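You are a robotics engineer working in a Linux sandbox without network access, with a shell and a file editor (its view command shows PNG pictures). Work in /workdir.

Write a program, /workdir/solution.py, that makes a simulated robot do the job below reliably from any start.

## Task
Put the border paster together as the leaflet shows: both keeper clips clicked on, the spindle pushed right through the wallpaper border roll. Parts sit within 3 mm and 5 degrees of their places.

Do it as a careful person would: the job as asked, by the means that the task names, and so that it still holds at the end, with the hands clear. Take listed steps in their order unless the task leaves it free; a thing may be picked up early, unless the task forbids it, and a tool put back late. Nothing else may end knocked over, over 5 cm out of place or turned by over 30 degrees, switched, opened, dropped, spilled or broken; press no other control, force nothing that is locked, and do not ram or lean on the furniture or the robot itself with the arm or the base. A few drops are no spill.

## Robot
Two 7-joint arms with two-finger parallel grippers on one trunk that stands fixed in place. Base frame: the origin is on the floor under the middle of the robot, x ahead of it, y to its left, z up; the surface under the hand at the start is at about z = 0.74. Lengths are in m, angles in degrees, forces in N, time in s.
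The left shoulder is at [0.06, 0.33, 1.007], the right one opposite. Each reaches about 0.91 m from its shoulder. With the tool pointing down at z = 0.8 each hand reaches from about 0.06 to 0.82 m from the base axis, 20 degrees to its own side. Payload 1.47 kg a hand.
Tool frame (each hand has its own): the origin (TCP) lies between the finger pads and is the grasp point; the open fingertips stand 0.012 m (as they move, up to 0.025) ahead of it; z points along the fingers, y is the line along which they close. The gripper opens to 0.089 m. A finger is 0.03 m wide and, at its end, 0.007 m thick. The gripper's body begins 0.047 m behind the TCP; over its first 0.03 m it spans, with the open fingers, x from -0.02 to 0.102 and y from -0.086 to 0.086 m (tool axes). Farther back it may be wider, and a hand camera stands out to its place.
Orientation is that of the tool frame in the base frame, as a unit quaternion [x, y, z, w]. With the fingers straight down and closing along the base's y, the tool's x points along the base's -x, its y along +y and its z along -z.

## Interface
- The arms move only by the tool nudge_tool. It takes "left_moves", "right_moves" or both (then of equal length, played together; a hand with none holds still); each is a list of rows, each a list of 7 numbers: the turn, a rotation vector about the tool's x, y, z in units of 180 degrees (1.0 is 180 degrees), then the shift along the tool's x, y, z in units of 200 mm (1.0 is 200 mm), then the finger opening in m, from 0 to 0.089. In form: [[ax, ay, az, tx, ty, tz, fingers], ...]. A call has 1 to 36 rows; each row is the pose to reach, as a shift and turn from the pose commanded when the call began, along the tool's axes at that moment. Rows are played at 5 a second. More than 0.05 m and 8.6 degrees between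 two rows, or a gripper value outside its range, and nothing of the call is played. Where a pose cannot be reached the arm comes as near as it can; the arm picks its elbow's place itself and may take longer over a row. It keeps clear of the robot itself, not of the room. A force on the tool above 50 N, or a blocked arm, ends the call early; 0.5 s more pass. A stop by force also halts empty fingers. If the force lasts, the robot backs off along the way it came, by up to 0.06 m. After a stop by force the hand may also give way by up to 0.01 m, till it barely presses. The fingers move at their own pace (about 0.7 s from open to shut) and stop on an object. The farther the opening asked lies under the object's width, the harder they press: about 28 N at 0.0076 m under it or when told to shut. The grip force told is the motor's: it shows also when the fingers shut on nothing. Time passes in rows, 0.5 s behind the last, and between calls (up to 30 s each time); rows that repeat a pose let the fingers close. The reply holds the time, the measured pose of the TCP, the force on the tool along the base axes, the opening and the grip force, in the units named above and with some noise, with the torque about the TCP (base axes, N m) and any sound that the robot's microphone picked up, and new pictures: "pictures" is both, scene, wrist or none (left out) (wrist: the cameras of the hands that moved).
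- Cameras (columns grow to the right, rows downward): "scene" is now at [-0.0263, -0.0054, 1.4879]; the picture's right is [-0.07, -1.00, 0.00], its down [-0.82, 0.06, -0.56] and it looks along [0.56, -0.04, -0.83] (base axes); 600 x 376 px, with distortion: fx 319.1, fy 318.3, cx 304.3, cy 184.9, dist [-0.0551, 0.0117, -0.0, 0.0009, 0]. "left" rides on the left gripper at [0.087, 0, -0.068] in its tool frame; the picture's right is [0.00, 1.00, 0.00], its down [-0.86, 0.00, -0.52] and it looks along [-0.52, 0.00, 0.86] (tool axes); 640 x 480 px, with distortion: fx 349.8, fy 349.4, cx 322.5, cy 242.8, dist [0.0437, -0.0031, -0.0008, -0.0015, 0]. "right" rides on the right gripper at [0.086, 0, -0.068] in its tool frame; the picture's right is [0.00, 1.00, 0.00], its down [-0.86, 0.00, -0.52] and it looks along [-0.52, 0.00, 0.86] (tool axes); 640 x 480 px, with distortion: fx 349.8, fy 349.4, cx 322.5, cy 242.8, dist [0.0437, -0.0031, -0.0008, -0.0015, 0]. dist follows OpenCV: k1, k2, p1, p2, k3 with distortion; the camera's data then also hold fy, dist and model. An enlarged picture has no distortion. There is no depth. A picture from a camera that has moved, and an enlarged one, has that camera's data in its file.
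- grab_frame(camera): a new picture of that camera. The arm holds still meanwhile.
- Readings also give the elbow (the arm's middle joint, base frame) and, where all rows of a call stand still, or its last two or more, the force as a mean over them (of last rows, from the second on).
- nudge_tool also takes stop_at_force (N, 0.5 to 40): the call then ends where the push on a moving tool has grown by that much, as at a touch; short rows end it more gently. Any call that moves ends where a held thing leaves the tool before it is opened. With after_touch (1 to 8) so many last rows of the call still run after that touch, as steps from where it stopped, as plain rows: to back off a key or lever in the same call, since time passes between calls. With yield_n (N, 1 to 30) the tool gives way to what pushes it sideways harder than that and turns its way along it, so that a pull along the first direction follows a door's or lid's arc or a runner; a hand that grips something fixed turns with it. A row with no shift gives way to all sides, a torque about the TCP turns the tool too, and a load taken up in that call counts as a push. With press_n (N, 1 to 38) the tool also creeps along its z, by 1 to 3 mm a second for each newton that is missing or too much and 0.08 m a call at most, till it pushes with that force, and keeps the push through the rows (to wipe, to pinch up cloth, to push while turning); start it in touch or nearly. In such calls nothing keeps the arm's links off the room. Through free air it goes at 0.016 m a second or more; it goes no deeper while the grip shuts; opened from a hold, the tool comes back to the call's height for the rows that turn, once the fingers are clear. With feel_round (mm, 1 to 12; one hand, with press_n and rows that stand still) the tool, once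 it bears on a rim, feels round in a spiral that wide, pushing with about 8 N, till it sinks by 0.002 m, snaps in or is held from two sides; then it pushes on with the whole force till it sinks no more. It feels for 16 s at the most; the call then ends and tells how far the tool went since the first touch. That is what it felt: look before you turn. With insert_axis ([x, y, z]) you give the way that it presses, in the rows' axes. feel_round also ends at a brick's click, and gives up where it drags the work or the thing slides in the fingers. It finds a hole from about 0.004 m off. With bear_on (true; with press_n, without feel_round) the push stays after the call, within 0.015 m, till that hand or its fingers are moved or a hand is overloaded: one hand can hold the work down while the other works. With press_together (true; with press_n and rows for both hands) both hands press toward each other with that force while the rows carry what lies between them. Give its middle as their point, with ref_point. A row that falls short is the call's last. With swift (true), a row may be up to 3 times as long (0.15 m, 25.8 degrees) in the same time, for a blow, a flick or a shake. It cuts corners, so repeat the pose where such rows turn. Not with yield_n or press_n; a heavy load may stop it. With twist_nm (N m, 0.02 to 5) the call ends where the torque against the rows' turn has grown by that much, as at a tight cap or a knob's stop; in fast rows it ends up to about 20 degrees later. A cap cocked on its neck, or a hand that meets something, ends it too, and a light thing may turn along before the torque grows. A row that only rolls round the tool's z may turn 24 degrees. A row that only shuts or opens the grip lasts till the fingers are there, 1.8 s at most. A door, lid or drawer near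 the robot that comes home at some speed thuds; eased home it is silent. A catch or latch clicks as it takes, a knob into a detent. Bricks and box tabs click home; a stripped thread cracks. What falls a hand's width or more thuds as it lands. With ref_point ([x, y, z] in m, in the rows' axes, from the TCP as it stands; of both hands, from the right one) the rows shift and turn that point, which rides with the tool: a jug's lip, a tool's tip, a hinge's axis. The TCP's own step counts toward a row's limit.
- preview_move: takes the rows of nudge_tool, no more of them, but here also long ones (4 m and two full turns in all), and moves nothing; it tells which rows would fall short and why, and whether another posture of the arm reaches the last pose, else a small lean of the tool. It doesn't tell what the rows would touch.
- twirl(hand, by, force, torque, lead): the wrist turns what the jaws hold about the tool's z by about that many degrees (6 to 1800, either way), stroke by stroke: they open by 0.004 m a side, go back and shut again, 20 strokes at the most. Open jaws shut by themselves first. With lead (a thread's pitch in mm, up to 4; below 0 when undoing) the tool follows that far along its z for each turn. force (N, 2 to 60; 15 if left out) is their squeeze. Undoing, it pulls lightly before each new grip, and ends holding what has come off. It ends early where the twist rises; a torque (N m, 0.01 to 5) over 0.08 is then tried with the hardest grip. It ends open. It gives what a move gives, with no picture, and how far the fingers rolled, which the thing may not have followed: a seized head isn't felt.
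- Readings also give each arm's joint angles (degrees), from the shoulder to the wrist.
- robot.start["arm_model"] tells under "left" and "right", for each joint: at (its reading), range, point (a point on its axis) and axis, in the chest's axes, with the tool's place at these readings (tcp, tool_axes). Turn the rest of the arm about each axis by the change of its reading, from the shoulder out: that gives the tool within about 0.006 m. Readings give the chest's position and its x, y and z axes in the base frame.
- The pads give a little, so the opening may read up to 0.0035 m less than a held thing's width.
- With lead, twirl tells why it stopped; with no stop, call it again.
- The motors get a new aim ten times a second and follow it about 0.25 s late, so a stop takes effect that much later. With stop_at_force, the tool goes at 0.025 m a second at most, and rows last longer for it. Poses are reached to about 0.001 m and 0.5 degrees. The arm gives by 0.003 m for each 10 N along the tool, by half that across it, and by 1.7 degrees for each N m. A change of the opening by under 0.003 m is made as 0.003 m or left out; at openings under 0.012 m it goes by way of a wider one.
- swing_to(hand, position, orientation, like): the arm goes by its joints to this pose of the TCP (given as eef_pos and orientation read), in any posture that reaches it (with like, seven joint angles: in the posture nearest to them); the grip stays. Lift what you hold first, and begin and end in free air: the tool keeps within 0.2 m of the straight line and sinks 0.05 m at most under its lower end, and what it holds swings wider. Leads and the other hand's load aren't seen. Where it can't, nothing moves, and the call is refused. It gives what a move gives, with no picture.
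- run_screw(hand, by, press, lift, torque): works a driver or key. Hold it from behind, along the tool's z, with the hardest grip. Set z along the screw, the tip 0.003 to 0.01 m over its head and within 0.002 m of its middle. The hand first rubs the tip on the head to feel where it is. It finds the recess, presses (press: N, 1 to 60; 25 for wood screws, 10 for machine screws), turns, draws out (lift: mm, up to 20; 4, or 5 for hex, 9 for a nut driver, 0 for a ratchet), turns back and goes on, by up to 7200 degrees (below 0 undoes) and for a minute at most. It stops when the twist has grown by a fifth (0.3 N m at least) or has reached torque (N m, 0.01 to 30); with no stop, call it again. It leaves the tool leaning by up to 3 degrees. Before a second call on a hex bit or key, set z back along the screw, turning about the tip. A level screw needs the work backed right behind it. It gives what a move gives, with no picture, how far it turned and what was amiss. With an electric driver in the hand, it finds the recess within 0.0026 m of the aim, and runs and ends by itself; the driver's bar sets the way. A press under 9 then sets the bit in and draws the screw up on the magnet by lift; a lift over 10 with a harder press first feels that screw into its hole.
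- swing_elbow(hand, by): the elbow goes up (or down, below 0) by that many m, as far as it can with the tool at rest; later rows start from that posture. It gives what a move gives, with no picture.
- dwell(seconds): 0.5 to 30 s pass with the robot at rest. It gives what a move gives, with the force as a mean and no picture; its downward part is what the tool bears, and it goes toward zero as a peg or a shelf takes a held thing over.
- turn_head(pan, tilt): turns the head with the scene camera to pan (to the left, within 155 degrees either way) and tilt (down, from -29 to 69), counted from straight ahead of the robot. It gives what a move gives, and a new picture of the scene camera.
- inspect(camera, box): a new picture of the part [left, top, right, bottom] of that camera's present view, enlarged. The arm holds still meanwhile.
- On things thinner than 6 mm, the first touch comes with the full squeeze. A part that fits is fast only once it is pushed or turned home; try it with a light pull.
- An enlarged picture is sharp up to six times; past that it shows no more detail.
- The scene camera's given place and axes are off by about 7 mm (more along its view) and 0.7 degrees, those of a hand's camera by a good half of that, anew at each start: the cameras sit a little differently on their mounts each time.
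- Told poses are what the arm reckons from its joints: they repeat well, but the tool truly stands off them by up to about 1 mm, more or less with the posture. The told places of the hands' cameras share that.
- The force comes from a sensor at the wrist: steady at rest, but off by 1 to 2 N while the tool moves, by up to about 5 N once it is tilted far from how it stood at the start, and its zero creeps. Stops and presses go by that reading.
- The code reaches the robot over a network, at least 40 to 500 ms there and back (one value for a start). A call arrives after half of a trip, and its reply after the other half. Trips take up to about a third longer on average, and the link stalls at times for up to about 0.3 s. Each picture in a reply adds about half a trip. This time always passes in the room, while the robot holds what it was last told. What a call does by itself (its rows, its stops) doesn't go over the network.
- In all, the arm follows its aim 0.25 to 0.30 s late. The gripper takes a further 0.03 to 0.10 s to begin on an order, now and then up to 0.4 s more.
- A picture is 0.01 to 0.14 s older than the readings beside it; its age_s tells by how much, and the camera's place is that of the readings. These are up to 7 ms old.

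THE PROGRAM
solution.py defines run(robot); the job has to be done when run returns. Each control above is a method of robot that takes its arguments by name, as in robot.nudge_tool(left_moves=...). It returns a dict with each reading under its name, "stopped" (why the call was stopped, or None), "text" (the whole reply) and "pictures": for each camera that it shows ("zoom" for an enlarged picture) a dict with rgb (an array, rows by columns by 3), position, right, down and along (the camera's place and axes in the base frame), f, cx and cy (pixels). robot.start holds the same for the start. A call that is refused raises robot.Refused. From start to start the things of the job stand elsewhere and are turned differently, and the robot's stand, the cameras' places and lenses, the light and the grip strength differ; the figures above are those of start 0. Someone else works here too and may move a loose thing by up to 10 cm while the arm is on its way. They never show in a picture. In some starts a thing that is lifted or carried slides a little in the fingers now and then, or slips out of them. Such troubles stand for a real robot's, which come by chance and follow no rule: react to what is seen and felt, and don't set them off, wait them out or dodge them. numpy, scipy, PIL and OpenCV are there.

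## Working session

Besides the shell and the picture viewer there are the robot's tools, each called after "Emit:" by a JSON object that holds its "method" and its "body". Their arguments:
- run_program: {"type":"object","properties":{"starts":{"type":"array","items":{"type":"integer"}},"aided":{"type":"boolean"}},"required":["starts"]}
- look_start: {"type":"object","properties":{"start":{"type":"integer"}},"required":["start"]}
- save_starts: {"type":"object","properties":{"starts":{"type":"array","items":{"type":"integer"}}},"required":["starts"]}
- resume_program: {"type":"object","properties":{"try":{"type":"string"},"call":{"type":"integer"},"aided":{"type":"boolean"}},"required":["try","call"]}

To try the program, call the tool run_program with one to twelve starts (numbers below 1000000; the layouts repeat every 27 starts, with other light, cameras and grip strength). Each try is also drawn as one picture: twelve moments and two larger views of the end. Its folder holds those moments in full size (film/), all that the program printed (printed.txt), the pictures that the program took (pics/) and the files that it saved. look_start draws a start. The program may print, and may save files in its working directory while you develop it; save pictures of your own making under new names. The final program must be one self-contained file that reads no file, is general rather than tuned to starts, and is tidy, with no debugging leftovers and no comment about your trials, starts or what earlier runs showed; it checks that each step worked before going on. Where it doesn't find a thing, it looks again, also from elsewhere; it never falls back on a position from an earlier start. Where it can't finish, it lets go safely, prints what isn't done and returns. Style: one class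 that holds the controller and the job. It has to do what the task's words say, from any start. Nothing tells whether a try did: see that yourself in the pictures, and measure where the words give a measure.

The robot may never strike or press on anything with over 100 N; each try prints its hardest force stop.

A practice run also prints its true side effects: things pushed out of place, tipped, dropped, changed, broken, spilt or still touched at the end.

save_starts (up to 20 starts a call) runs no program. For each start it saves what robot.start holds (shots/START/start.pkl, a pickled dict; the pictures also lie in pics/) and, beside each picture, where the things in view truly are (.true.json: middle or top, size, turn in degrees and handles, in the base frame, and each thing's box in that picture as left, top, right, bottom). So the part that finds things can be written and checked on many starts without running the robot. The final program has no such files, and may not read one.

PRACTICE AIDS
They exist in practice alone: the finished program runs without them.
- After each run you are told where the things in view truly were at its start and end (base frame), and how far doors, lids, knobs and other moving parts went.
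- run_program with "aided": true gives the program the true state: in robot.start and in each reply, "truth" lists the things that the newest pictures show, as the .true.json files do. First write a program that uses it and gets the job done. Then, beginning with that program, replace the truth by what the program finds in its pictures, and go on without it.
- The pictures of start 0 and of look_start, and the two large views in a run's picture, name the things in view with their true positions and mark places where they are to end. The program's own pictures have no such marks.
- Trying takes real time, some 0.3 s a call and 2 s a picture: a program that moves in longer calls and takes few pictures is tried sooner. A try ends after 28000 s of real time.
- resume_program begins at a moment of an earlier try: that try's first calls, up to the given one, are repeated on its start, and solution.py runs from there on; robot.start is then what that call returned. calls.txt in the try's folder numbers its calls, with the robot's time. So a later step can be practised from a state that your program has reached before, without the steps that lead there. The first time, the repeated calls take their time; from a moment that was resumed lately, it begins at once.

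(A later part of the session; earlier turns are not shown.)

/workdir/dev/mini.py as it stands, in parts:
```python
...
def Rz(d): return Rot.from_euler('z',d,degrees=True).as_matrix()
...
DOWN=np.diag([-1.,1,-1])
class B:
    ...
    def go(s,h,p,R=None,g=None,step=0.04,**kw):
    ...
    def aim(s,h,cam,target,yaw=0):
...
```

View /workdir/tmp/leaf0.png

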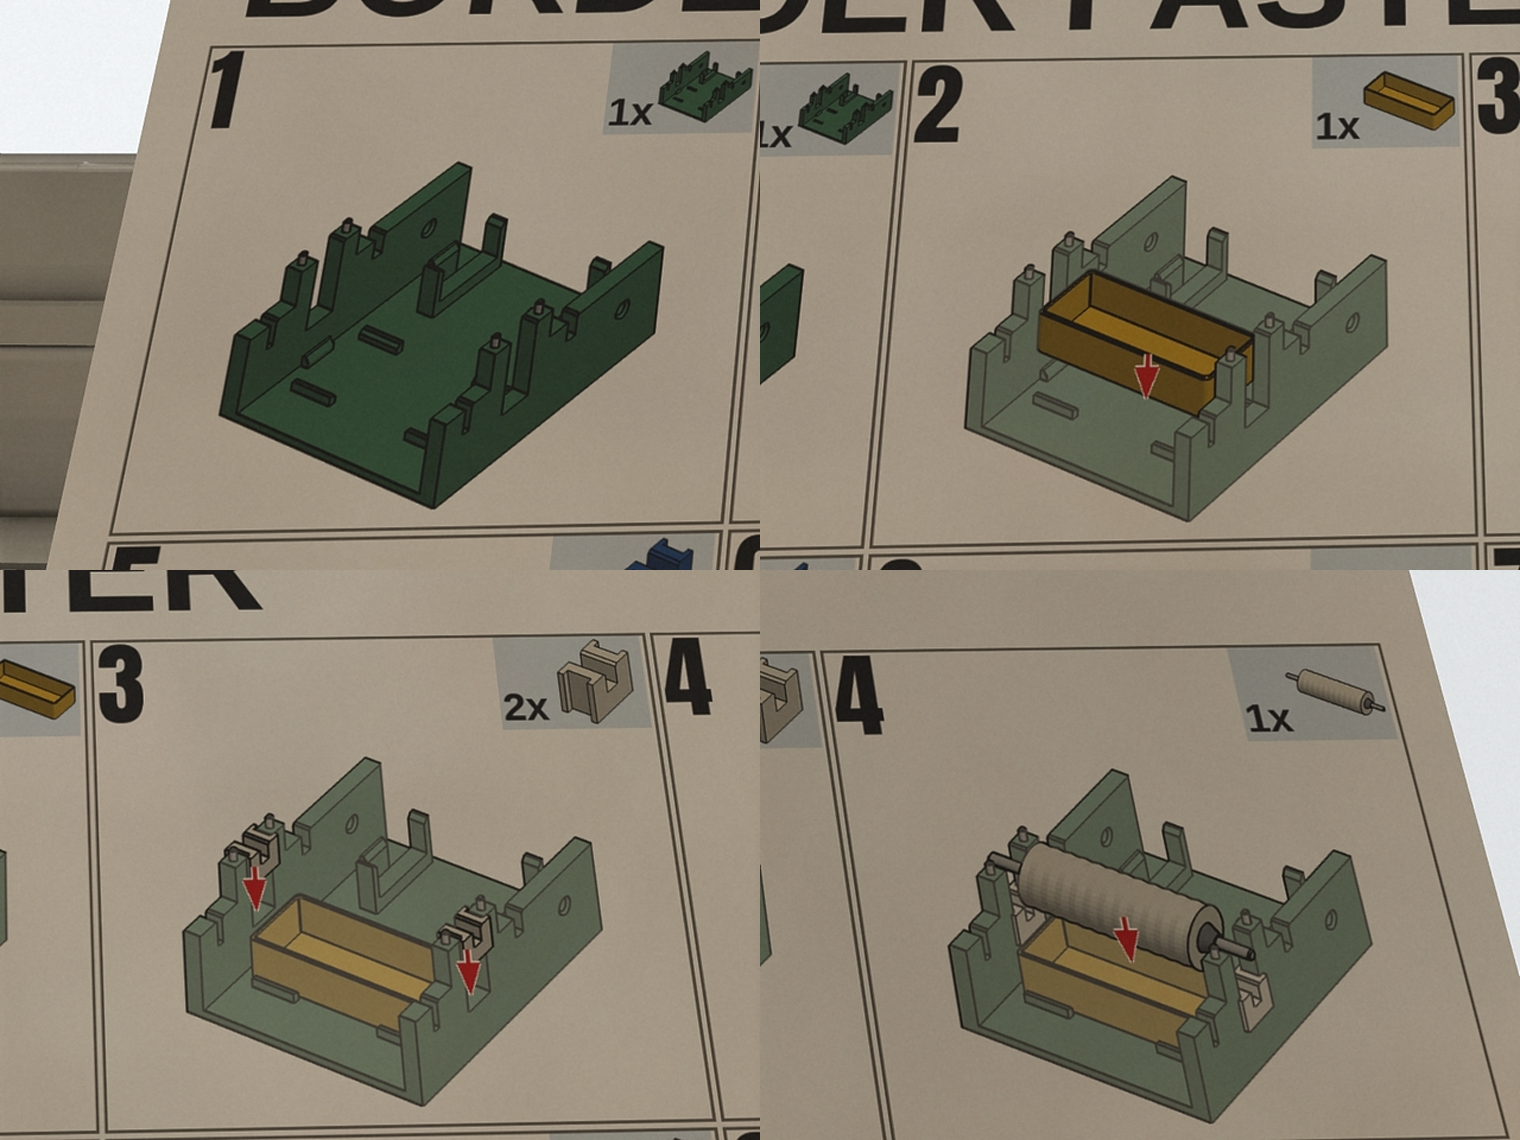

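View /workdir/tmp/leaf1.png

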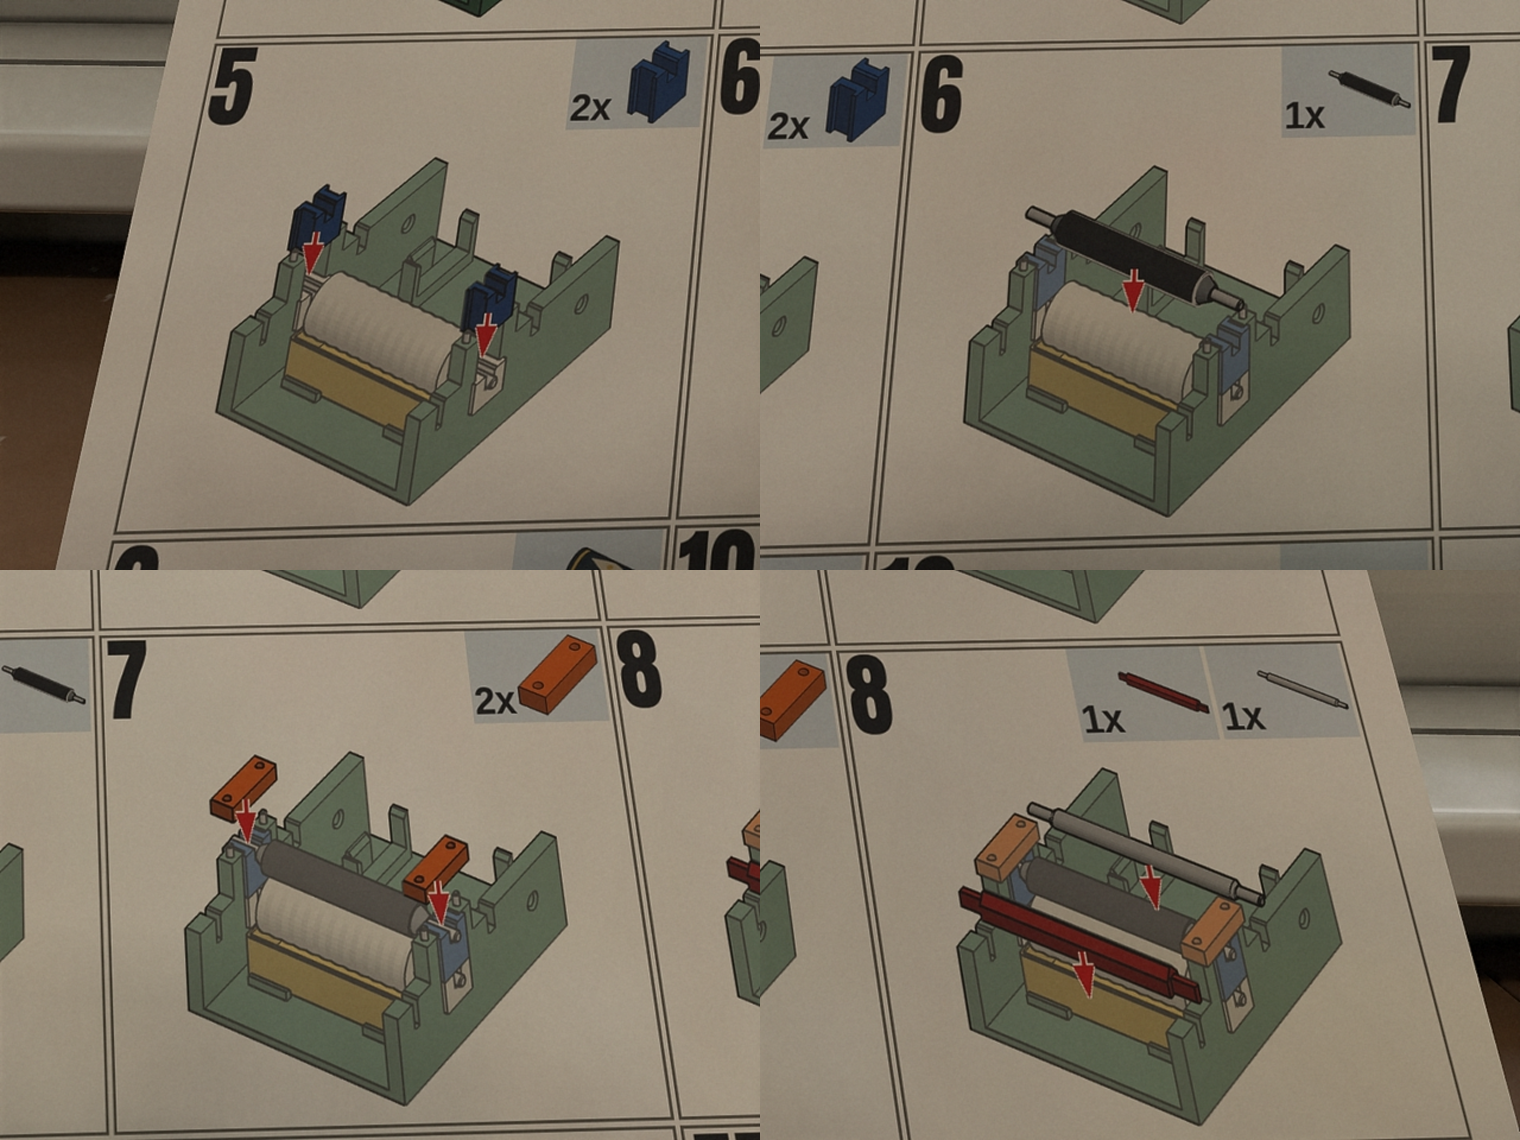

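View /workdir/tmp/leaf2.png

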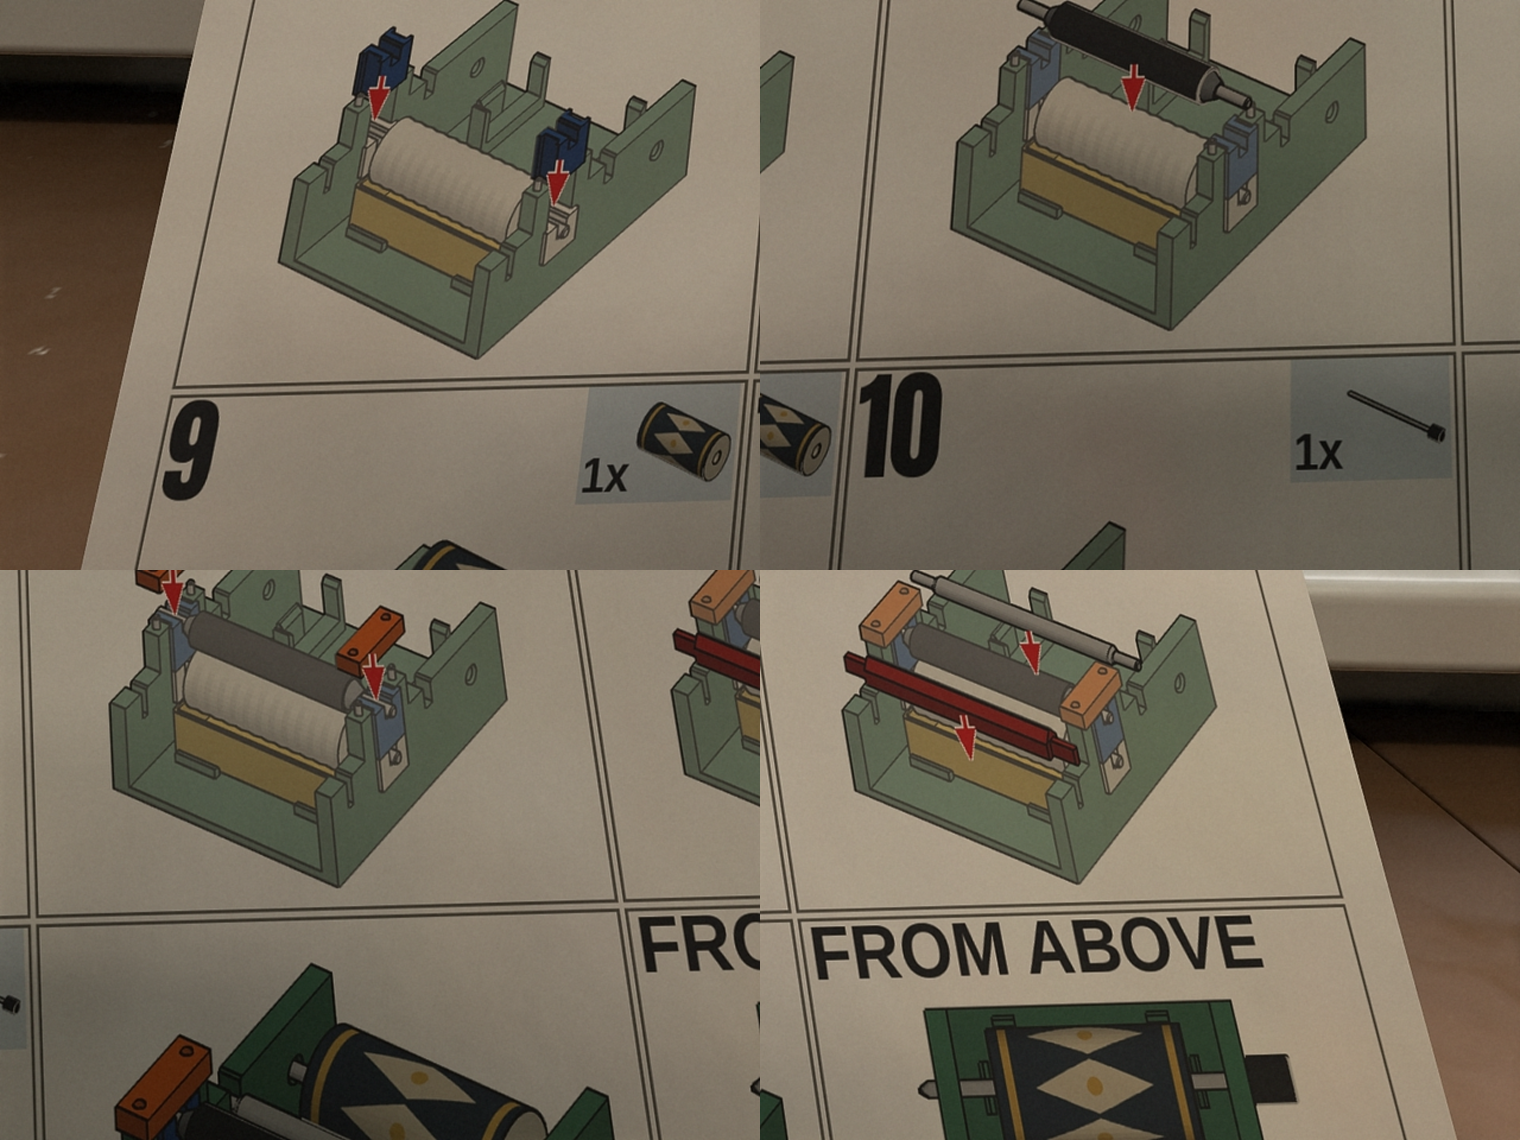

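```bash
cd /workdir; cat dev/mini.py > solution.py; cat >> solution.py <<'E'
import time
def proj(c,P):
    d=np.array(P)-c['position']; z=d@c['along']
    return np.array([c['cx']+c['f']*(d@c['right'])/z, c['cy']+c['f']*(d@c['down'])/z])
def run(robot):
    b=B(robot)
    b.go('right',[0.4,-0.5,1.05])
    b.go('left',[0.4,0.1,1.0])
    r=b.aim('left',np.array([0.42,0.04,1.0]),[0.72,0.012,0.80])
    for k,box in enumerate([[420,135,560,240],[305,150,440,252],[205,165,330,265],[110,178,235,280]]):
        z=robot.inspect(camera='left',box=box)['pictures']['zoom']['rgb']
        print(z.shape)
        cv2.imwrite(f'panel{k+9:02d}.png',z[::-1,::-1,::-1])
    for box in ([0,0,639,479],[0,0,640,480],[100,100,300,150],[100,100,150,300],[100,100,130,120],[100.5,100.5,300.5,250.5],[-20,-20,100,100]):
        try:
            r=robot.inspect(camera='left',box=box); z=r['pictures']['zoom']
            print(box,z['rgb'].shape,z['f'],z['cx'],z['cy'],z['along'],r['text'],list(r.keys()))
        except robot.Refused as e: print(box,e)
    b.go('left',[0.4,0.1,1.0],DOWN)
    F=np.array([0.479,-0.029,0.79])
    for hd in (0,-45,-90,-135,-180):
        for el,dist in ((59,0.30),):
            a=Rz(hd)@np.array([np.cos(np.radians(el)),0,-np.sin(np.radians(el))])
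            r=b.aim('left',F-a*dist,F+Rz(hd)@[0.05,0,0])
            print(hd,r['left_eef_pos'],r['left_joint angles'],r['text'].split('\n')[-4])
            robot.grab_frame(camera='left')
E
```

```text
(no output)
```

Emit:
{"method": "run_program", "body": {"starts": [0]}}

```text
start 0: the program ran to its end; ended at 18 s after 25 calls; force stops 0; side effects: none; picture: runs/005_start0/film.png
truly, at the start (base frame, m): paster frame middle [0.479, -0.029, 0.791], turned -90.0 degrees; paste trough middle [0.508, -0.27, 0.756], turned 106.0 degrees; white bearing block middle [0.605, -0.265, 0.752], turned -82.0 degrees; blue bearing block middle [0.499, -0.167, 0.757], turned -81.0 degrees; white bearing block middle [0.696, -0.265, 0.752], turned 118.0 degrees; blue bearing block middle [0.39, -0.359, 0.757], turned 50.0 degrees; ribbed paste roller middle [0.31, 0.046, 0.762], turned -81.0 degrees; press roller middle [0.427, 0.252, 0.772], turned -78.0 degrees; guide rod middle [0.588, 0.287, 0.75], turned 26.0 degrees; roll spindle middle [0.546, 0.269, 0.772], turned -78.0 degrees; wiper bar middle [0.312, -0.15, 0.75], turned 73.0 degrees; wallpaper border roll middle [0.593, -0.464, 0.766], turned -18.0 degrees; keeper clip middle [0.322, -0.306, 0.746], turned 105.0 degrees; keeper clip middle [0.45, -0.431, 0.746], turned -107.0 degrees; roller rest middle [0.452, 0.257, 0.758], turned -78.0 degrees; leaflet middle [0.758, 0.011, 0.873], turned -85.0 degrees
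truly, at the end (base frame, m): paster frame middle [0.479, -0.029, 0.791], turned -90.0 degrees; paste trough middle [0.508, -0.27, 0.756], turned 106.0 degrees; white bearing block middle [0.605, -0.265, 0.752], turned -82.0 degrees; blue bearing block middle [0.499, -0.167, 0.757], turned -81.0 degrees; white bearing block middle [0.696, -0.265, 0.752], turned 118.0 degrees; blue bearing block middle [0.39, -0.359, 0.757], turned 50.0 degrees; ribbed paste roller middle [0.31, 0.046, 0.762], turned -81.0 degrees; press roller middle [0.427, 0.252, 0.772], turned -78.0 degrees; guide rod middle [0.588, 0.287, 0.75], turned 26.0 degrees; roll spindle middle [0.546, 0.269, 0.772], turned -78.0 degrees; wiper bar middle [0.312, -0.15, 0.75], turned 73.0 degrees; wallpaper border roll middle [0.593, -0.464, 0.766], turned -18.0 degrees; keeper clip middle [0.322, -0.306, 0.746], turned 105.0 degrees; keeper clip middle [0.45, -0.431, 0.746], turned -107.0 degrees; yellow tester pot middle [0.445, -0.56, 0.755], turned -60.0 degrees; leaflet middle [0.758, 0.011, 0.873], turned -85.0 degrees
truly, parts that move: green mailer left inner wall turns from 90 (shut) to 0 (open) degrees: -0 at the start, -0 to -0 on the way, -0 at the end
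(480, 640, 3)
(480, 640, 3)
(480, 640, 3)
(480, 640, 3)
[0, 0, 639, 479] (480, 640, 3) 357.0 321.6 242.7 [ 0.8279 -0.0801 -0.5553] 1.02 times; it has an f, cx and cy of its own ['stopped', 'text', '1.02 times; it has an f, cx and cy of its own', 'pictures']
[0, 0, 640, 480] (480, 640, 3) 356.2 321.1 242.2 [ 0.8279 -0.0802 -0.5552] 1.02 times; it has an f, cx and cy of its own ['stopped', 'text', '1.02 times; it has an f, cx and cy of its own', 'pictures']
[100, 100, 300, 150] (480, 640, 3) 1146.0 712.6 620.9 [ 0.8279 -0.0802 -0.5553] 3.28 times; it has an f, cx and cy of its own ['stopped', 'text', '3.28 times; it has an f, cx and cy of its own', 'pictures']
[100, 100, 150, 300] (480, 640, 3) 852.9 773.5 341.8 [ 0.8278 -0.0802 -0.5553] 2.44 times; it has an f, cx and cy of its own ['stopped', 'text', '2.44 times; it has an f, cx and cy of its own', 'pictures']
[100, 100, 130, 120] (480, 640, 3) 5645.0 3590.3 2335.9 [ 0.8278 -0.0801 -0.5553] 16.14 times; it has an f, cx and cy of its own ['stopped', 'text', '16.14 times; it has an f, cx and cy of its own', 'pictures']
[100.5, 100.5, 300.5, 250.5] (480, 640, 3) 1127.2 705.8 455.1 [ 0.8278 -0.0802 -0.5553] 3.22 times; it has an f, cx and cy of its own ['stopped', 'text', '3.22 times; it has an f, cx and cy of its own', 'pictures']
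[-20, -20, 100, 100] -20 is not a number from 0 to 640
0 [0.42, -0.0297, 0.9898] [52.1, 3.1, -5.2, 110.7, -5.6, 61.6, -130.4] left joints allow a turn about the tool's z of: [40.0, -300.0]
-45 [0.437, 0.0139, 0.9912] [-40.7, 48.9, 103.6, 113.4, -51.4, 78.1, -149.1] left joints allow a turn about the tool's z of: [30.0, -350.0]
-90 [0.4696, 0.0266, 0.9909] [-20.3, 95.3, 127.4, 104.7, -86.3, 119.8, -175.4] left joints allow a turn about the tool's z of: [0.0, -350.0]
-135 [0.4692, 0.0264, 0.9911] [-20.2, 95.1, 127.3, 104.7, -86.3, 119.8, -175.3] left joints allow a turn about the tool's z of: [0.0, -350.0]
-180 [0.4692, 0.0264, 0.991] [-20.2, 95.1, 127.3, 104.7, -86.3, 119.8, -175.3] left joints allow a turn about the tool's z of: [0.0, -350.0]
```

```bash
cd /workdir; ls runs/005_start0/pics | grep png; python3 - <<'E'
import cv2,numpy as np
a=[cv2.resize(cv2.imread(f'runs/005_start0/panel{i:02d}.png'),(800,600),interpolation=cv2.INTER_CUBIC) for i in range(9,13)]
cv2.imwrite(f'tmp/leaf2.png',np.vstack([np.hstack(a[:2]),np.hstack(a[2:])]))
E
```

```text
000_left.png
000_right.png
000_scene.png
005_zoom.png
006_zoom.png
007_zoom.png
008_zoom.png
009_zoom.png
010_zoom.png
011_zoom.png
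012_zoom.png
013_zoom.png
014_zoom.png
017_left.png
020_left.png
022_left.png
024_left.png
026_left.png
```

View /workdir/tmp/leaf2.png

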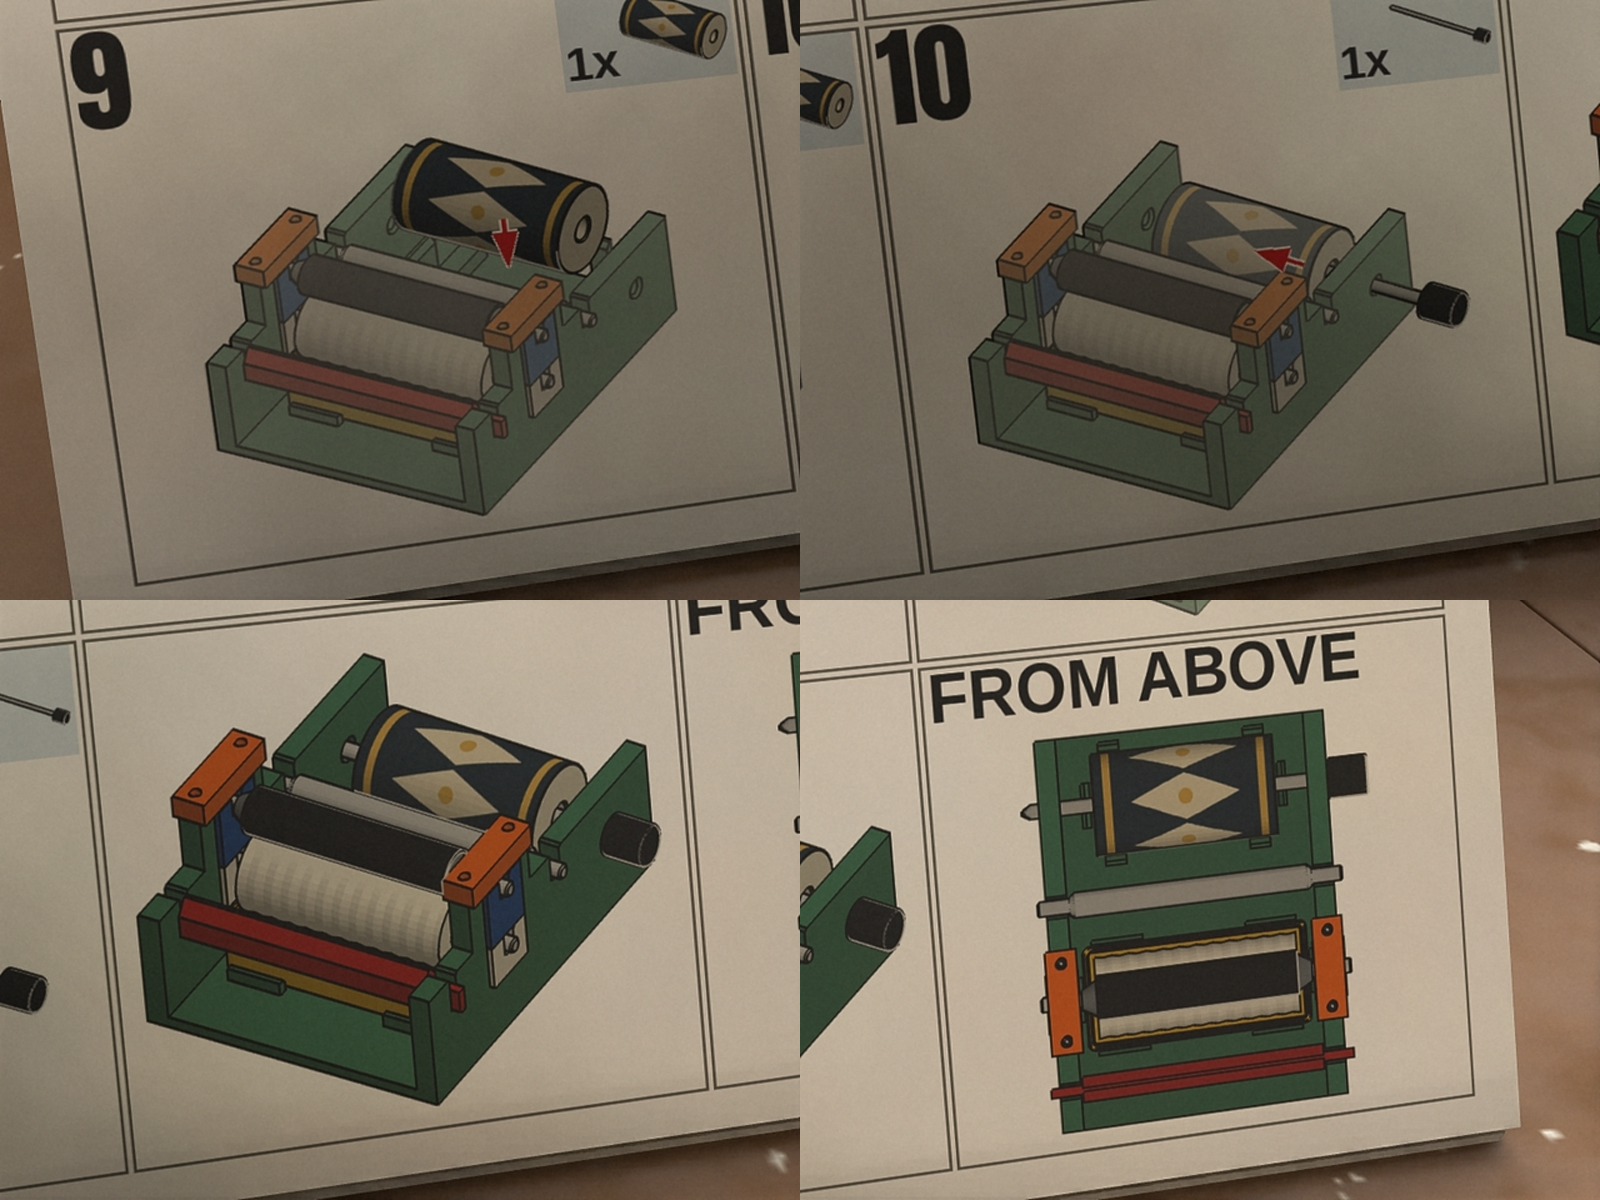

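```bash
cd /workdir; python3 - <<'E'
import cv2,numpy as np
a=[cv2.imread(f'runs/005_start0/pics/{i}_left.png')[::-1,::-1] for i in ('017','020')]
cv2.imwrite(f'tmp/a.png',cv2.resize(np.hstack(a),None,fx=1.25,fy=1.25,interpolation=cv2.INTER_CUBIC))
E
```

```text
(no output)
```

View /workdir/tmp/a.png

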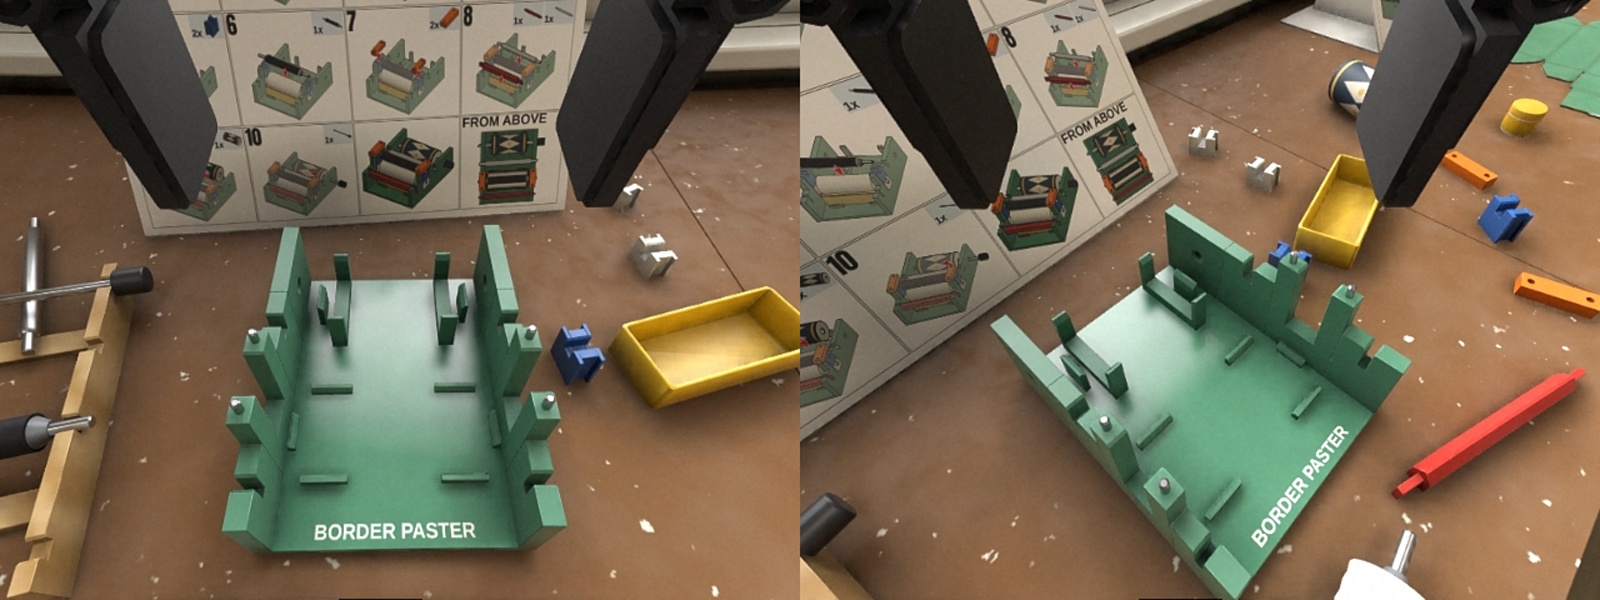

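```bash
cd /workdir; python3 -c "import torch" 2>&1 | tail -1; pip list 2>/dev/null | head -40; which gcc g++ cc; cat > dev/t1.py <<'E'
import pickle,numpy as np
from scipy.spatial.transform import Rotation as Rot
np.set_printoptions(precision=4,suppress=True,linewidth=200)
for s in range(0,20,2):
    d=pickle.load(open(f'shots/{s}/start.pkl','rb'))
    for h in('left','right'):
        c=d['pictures'][h]; R=Rot.from_quat(d[h+'_orientation']).as_matrix(); p=np.array(d[h+'_eef_pos'])
        print(s,h,R.T@(c['position']-p),R.T@c['along'],R.T@c['right'],c['f'],c['fy'],c['cx'],c['cy'],c['dist'],c['rgb'].shape)
    c=d['pictures']['scene']; print('   scene',c['f'],c['cx'],c['cy'],c['dist'],c['rgb'].shape)
d=pickle.load(open(f'shots/0/start.pkl','rb'))
for h in ('left','right'):
    m=d['arm_model'][h]
    P=np.array(m['point']);A=np.array(m['axis']);q=np.radians(m['at'])
    T=np.eye(4);T[:3,:3]=np.array(m['tool_axes']).T;T[:3,3]=m['tcp']
    # go to zero
    M=np.eye(4)
    for i in range(7):
        print(h,i,M[:3,:3]@P[i]+M[:3,3],M[:3,:3]@A[i])
        R=Rot.from_rotvec(-q[i]*A[i]/np.linalg.norm(A[i])).as_matrix();E=np.eye(4);E[:3,:3]=R;E[:3,3]=P[i]-R@P[i]
        M=M@E
    print(M@T)
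E
python3 dev/t1.py
```

```text
ModuleNotFoundError: No module named 'torch'
0 left [ 0.0866 -0.001  -0.0679] [-0.5191  0.0012  0.8547] [ 0.0011  1.     -0.0008] 349.8 349.4 322.5 242.8 [ 0.0437 -0.0031 -0.0008 -0.0015  0.    ] (480, 640, 3)
0 right [ 0.0865 -0.0006 -0.0678] [-0.5178  0.0002  0.8555] [0.0004 1.     0.0001] 349.8 349.4 322.5 242.8 [ 0.0437 -0.0031 -0.0008 -0.0015  0.    ] (480, 640, 3)
   scene 319.1 304.3 184.9 [-0.0551  0.0117 -0.      0.0009  0.    ] (376, 600, 3)
2 left [ 0.0857 -0.0001 -0.068 ] [-0.517   0.0006  0.8561] [ 0.0008  1.     -0.0001] 349.8 349.4 322.5 242.8 [ 0.0437 -0.0031 -0.0008 -0.0015  0.    ] (480, 640, 3)
2 right [ 0.0846 -0.0001 -0.0668] [-0.5163  0.0002  0.8563] [0.0012 1.     0.0005] 349.8 349.4 322.5 242.8 [ 0.0437 -0.0031 -0.0008 -0.0015  0.    ] (480, 640, 3)
   scene 263.4 304.3 184.9 [-0.0551  0.0117 -0.      0.0009  0.    ] (376, 600, 3)
4 left [ 0.0863  0.0011 -0.0684] [-0.5168 -0.0001  0.8562] [-0.      1.      0.0001] 349.8 349.4 322.5 242.8 [ 0.0437 -0.0031 -0.0008 -0.0015  0.    ] (480, 640, 3)
4 right [ 0.0866  0.0011 -0.068 ] [-0.5171  0.0009  0.8559] [ 0.0002  1.     -0.0009] 349.8 349.4 322.5 242.8 [ 0.0437 -0.0031 -0.0008 -0.0015  0.    ] (480, 640, 3)
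   scene 265.2 304.3 184.9 [-0.0551  0.0117 -0.      0.0009  0.    ] (376, 600, 3)
6 left [ 0.0861  0.0005 -0.0682] [-0.517  -0.0002  0.856 ] [-0.0007  1.     -0.0001] 349.8 349.4 322.5 242.8 [ 0.0437 -0.0031 -0.0008 -0.0015  0.    ] (480, 640, 3)
6 right [ 0.0861  0.0001 -0.068 ] [-0.5176  0.0002  0.8557] [0.0003 1.     0.    ] 349.8 349.4 322.5 242.8 [ 0.0437 -0.0031 -0.0008 -0.0015  0.    ] (480, 640, 3)
   scene 269.5 304.3 184.9 [-0.0551  0.0117 -0.      0.0009  0.    ] (376, 600, 3)
8 left [ 0.087  -0.0004 -0.0681] [-0.5183 -0.0024  0.8552] [-0.0013  1.      0.0019] 349.8 349.4 322.5 242.8 [ 0.0437 -0.0031 -0.0008 -0.0015  0.    ] (480, 640, 3)
8 right [ 0.0872 -0.0003 -0.0682] [-0.5175 -0.0012  0.8557] [-0.0008  1.      0.0009] 349.8 349.4 322.5 242.8 [ 0.0437 -0.0031 -0.0008 -0.0015  0.    ] (480, 640, 3)
   scene 291.6 304.3 184.9 [-0.0551  0.0117 -0.      0.0009  0.    ] (376, 600, 3)
10 left [ 0.0875  0.0001 -0.0683] [-0.5173 -0.0024  0.8558] [0.0006 1.     0.0031] 349.8 349.4 322.5 242.8 [ 0.0437 -0.0031 -0.0008 -0.0015  0.    ] (480, 640, 3)
10 right [ 0.0876  0.     -0.0681] [-0.5165 -0.0016  0.8563] [-0.0005  1.      0.0016] 349.8 349.4 322.5 242.8 [ 0.0437 -0.0031 -0.0008 -0.0015  0.    ] (480, 640, 3)
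   scene 268.8 304.3 184.9 [-0.0551  0.0117 -0.      0.0009  0.    ] (376, 600, 3)
12 left [ 0.0871 -0.0008 -0.068 ] [-0.5177 -0.0008  0.8556] [-0.0011  1.      0.0003] 349.8 349.4 322.5 242.8 [ 0.0437 -0.0031 -0.0008 -0.0015  0.    ] (480, 640, 3)
12 right [ 0.087  -0.0005 -0.068 ] [-0.5169 -0.0012  0.8561] [-0.0003  1.      0.0012] 349.8 349.4 322.5 242.8 [ 0.0437 -0.0031 -0.0008 -0.0015  0.    ] (480, 640, 3)
   scene 306.6 304.3 184.9 [-0.0551  0.0117 -0.      0.0009  0.    ] (376, 600, 3)
14 left [ 0.0873  0.0003 -0.0679] [-0.5163 -0.0005  0.8564] [-0.0021  1.     -0.0006] 349.8 349.4 322.5 242.8 [ 0.0437 -0.0031 -0.0008 -0.0015  0.    ] (480, 640, 3)
14 right [ 0.0877  0.0001 -0.0681] [-0.5163  0.0004  0.8564] [-0.0019  1.     -0.0016] 349.8 349.4 322.5 242.8 [ 0.0437 -0.0031 -0.0008 -0.0015  0.    ] (480, 640, 3)
   scene 249.0 304.3 184.9 [-0.0551  0.0117 -0.      0.0009  0.    ] (376, 600, 3)
16 left [ 0.0873 -0.0001 -0.068 ] [-0.518  -0.0004  0.8555] [-0.0002  1.      0.0005] 349.8 349.4 322.5 242.8 [ 0.0437 -0.0031 -0.0008 -0.0015  0.    ] (480, 640, 3)
16 right [ 0.0873 -0.0004 -0.0681] [-0.5177 -0.0003  0.8556] [-0.0004  1.      0.0001] 349.8 349.4 322.5 242.8 [ 0.0437 -0.0031 -0.0008 -0.0015  0.    ] (480, 640, 3)
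   scene 302.2 304.3 184.9 [-0.0551  0.0117 -0.      0.0009  0.    ] (376, 600, 3)
18 left [ 0.0873  0.0005 -0.0682] [-0.5175  0.0011  0.8556] [-0.0015  1.     -0.0022] 349.8 349.4 322.5 242.8 [ 0.0437 -0.0031 -0.0008 -0.0015  0.    ] (480, 640, 3)
18 right [ 0.0873  0.0004 -0.0684] [-0.5169  0.0011  0.856 ] [-0.0002  1.     -0.0015] 349.8 349.4 322.5 242.8 [ 0.0437 -0.0031 -0.0008 -0.0015  0.    ] (480, 640, 3)
   scene 305.4 304.3 184.9 [-0.0551  0.0117 -0.      0.0009  0.    ] (376, 600, 3)
left 0 [0.06 0.33 0.  ] [ 0.  0. -1.]
left 1 [0.06 0.33 0.  ] [0. 1. 0.]
left 2 [0.06  0.33  0.293] [ 0.0001  0.     -1.    ]
left 3 [0.1125 0.33   0.293 ] [ 0.  1. -0.]
left 4 [0.0349 0.3301 0.6355] [ 0. -0. -1.]
left 5 [0.0349 0.3301 0.6355] [-0.0001  1.      0.    ]
left 6 [-0.0411  0.33    0.7325] [ 0. -0. -1.]
[[-1.     -0.     -0.     -0.041 ]
 [ 0.     -1.      0.      0.3301]
 [-0.      0.      1.      0.8823]
 [ 0.      0.      0.      1.    ]]
right 0 [ 0.06 -0.33  0.  ] [0. 0. 1.]
right 1 [ 0.06 -0.33  0.  ] [0. 1. 0.]
right 2 [ 0.06  -0.33   0.293] [-0.0001 -0.      1.    ]
right 3 [ 0.1126 -0.33    0.293 ] [ 0.0001  0.9999 -0.    ]
right 4 [ 0.035  -0.33    0.6354] [-0.0001  0.      1.    ]
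right 5 [ 0.035  -0.33    0.6354] [ 0.  1. -0.]
right 6 [-0.0411 -0.33    0.7325] [-0.     -0.0001  1.    ]
[[-1.      0.     -0.     -0.0411]
 [-0.     -1.     -0.0001 -0.33  ]
 [-0.     -0.0001  1.      0.8822]
 [ 0.      0.      0.      1.    ]]which: no gcc in (/usr/local/sbin:/usr/local/bin:/usr/sbin:/usr/bin:/sbin:/bin)
which: no g++ in (/usr/local/sbin:/usr/local/bin:/usr/sbin:/usr/bin:/sbin:/bin)
which: no cc in (/usr/local/sbin:/usr/local/bin:/usr/sbin:/usr/bin:/sbin:/bin)
```

```bash
cd /workdir; cat > dev/surv.py <<'E'
import numpy as np, cv2, pickle, time
from scipy.spatial.transform import Rotation as Rot
np.set_printoptions(precision=4,suppress=True,linewidth=200)
def rot(axis,d): return Rot.from_euler(axis,d,degrees=True).as_matrix()
def pose(R=np.eye(3),p=(0,0,0)):
    T=np.eye(4);T[:3,:3]=R;T[:3,3]=p;return T
DOWN=np.diag([-1.,1,-1])
def chain(m,q):
    M=np.eye(4);P=[];A=[]
    for i in range(7):
        a=np.array(m['axis'][i]);a=a/np.linalg.norm(a);p=np.array(m['point'][i])+[0,0,1.007]
        P.append(M[:3,:3]@p+M[:3,3]);A.append(M[:3,:3]@a)
        R=cv2.Rodrigues(a*np.radians(q[i]-m['at'][i]))[0]
        M=M@pose(R,p-R@p)
    return M@pose(np.array(m['tool_axes']).T,np.array(m['tcp'])+[0,0,1.007]),np.array(P),np.array(A)
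REST=np.array([70,-30,-45,115,-25,75,0.])
def ik(m,T,q):
    q=np.array(q,float)
    for it in range(80):
        F,P,A=chain(m,q)
        e=np.r_[T[:3,3]-F[:3,3],0.3*Rot.from_matrix(T[:3,:3]@F[:3,:3].T).as_rotvec()]
        J=np.vstack([np.cross(A,F[:3,3]-P).T,0.3*A.T])
        Ji=J.T@np.linalg.inv(J@J.T+1e-4*np.eye(6))
        d=np.radians(REST-q);d[3:]=0
        s=Ji@e+(0.2*(np.eye(7)-Ji@J)@d if it<60 else 0)
        q+=np.degrees(s)*min(1,0.4/(np.abs(s).max()+1e-9))
    q[6]=(q[6]+180)%360-180
    return q,np.linalg.norm(e)
class B:
    def __init__(s,robot):
        s.r=robot; s.last=robot.start; s.g={h:0.089 for h in('left','right')}; s.views=[]; s.m=robot.start['arm_model']
    def T(s,h): return pose(Rot.from_quat(s.last[h+'_orientation']).as_matrix(),s.last[h+'_eef_pos'])
    def go(s,h,T,g=None,step=0.04,hold=1,**kw):
        T0=s.T(h)
        if g is not None:s.g[h]=g
        D=np.linalg.inv(T0)@T; d=D[:3,3]; w=Rot.from_matrix(D[:3,:3]).as_rotvec()
        n=int(max(np.linalg.norm(d)/step,np.degrees(np.linalg.norm(w))/8))+1
        n=min(n,36-hold)
        rows=[list(w*k/n/np.pi)+list(d*k/n/0.2)+[s.g[h]] for k in list(range(1,n+1))+[n]*hold]
        s.last=s.r.nudge_tool(**{h+'_moves':rows},**kw)
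        if s.last['stopped']: print('STOP',s.last['stopped'])
        return s.last
    def swing(s,h,T):
        q,e=ik(s.m[h],T,REST)
        if e>0.002 or abs(q[6])>170: print('no ik',q,e); return False
        try: s.last=s.r.swing_to(hand=h,position=list(T[:3,3]),orientation=list(Rot.from_matrix(T[:3,:3]).as_quat()),like=list(q))
        except s.r.Refused as ex: print('refused',ex); return False
        return True
    def move(s,h,T):
        q,e=ik(s.m[h],T,REST)
        if e>0.002 or abs(q[6])>168: print('no ik',q.round(),e); return False
        if abs(q[6]-s.last[h+'_joint angles'][6])>120:
            A=s.T(h).copy();A[2,3]=max(A[2,3],1.0);s.go(h,A)
            A=T.copy();A[2,3]=max(A[2,3],1.0)
            if not s.swing(h,A): return False
        s.go(h,T,hold=2)
        print(h,'ik',q.round(),'real',np.round(s.last[h+'_joint angles']),'err',((s.T(h)-T)[:3,3]*1000).round(1),s.last['time'])
        return True
    def viewpose(s,target,hd,el,dist,off=10):
        # target seen `off` degrees above the picture's middle; el: ray's angle under the level
        a=rot('z',hd)@np.array([np.cos(np.radians(el)),0,-np.sin(np.radians(el))])
        R=rot('z',hd)@rot('y',-(90-el+off-31.1))@DOWN
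        return pose(R,np.array(target)-a*dist-R@[0.087,0,-0.068])
    def shot(s,h,tag,P=None,rad=None):
        if P is None:
            r=s.r.grab_frame(camera=h); c=r['pictures'][h]; s.cam=c
        else:
            c=s.cam; d=np.array(P)-c['position']; z=d@c['along']
            u=c['cx']+c['f']*(d@c['right'])/z; v=c['cy']+c['f']*(d@c['down'])/z; k=c['f']*rad/z
            box=[max(0,u-k*4/3),max(0,v-k),min(640,u+k*4/3),min(480,v+k)]
            if box[2]-box[0]<10 or box[3]-box[1]<10: return
            c=s.r.inspect(camera=h,box=[float(x) for x in box])['pictures']['zoom']
        s.views.append(dict(c,tag=tag,hand=h,tool=s.T(h),q=s.last[h+'_joint angles'],g=s.last[h+'_opening'],other=s.T('left' if h=='right' else 'right'),og=s.last[('left' if h=='right' else 'right')+'_opening']))
    def save(s): pickle.dump(s.views,open('views.pkl','wb'))
E
cat dev/surv.py > solution.py; cat >> solution.py <<'E'
def run(robot):
    b=B(robot); t0=time.time()
    b.go('left',pose(rot('z',60)@DOWN,[0.3,0.5,1.05]))
    F=np.array([0.479,-0.029,0.74])
    W=lambda x,y,z: F+rot('z',-90)@np.array([x,y,z])/1000
    for h,hds in (('right',(0,-45,-90,-135,180,135,90)),('left',(0,45,90,135,180,-135,-90))):
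        for hd in hds:
            for el,dist in ((50,0.28),)+(((88,0.30),) if hd in (0,180) else ()):
                if not b.move(h,b.viewpose(W(0,0,50),hd,el,dist,14)): continue
                b.shot(h,f'frame {hd} {el}')
                if h=='right' or hd in(90,):
                    b.shot(h,f'frameZ {hd} {el}',W(0,0,50),0.115)
                    if hd%90==0:
                        for sx in(-1,1):
                            b.shot(h,f'post{sx} {hd} {el}',W(sx*78,-35,70),0.05)
                            b.shot(h,f'back{sx} {hd} {el}',W(sx*65,55,45),0.05)
        b.go(h,pose(b.T(h)[:3,:3],[0.3,0.5 if h=='left' else -0.5,1.05]))
    b.save(); print(time.time()-t0,len(b.views))
E
```

```text
(no output)
```

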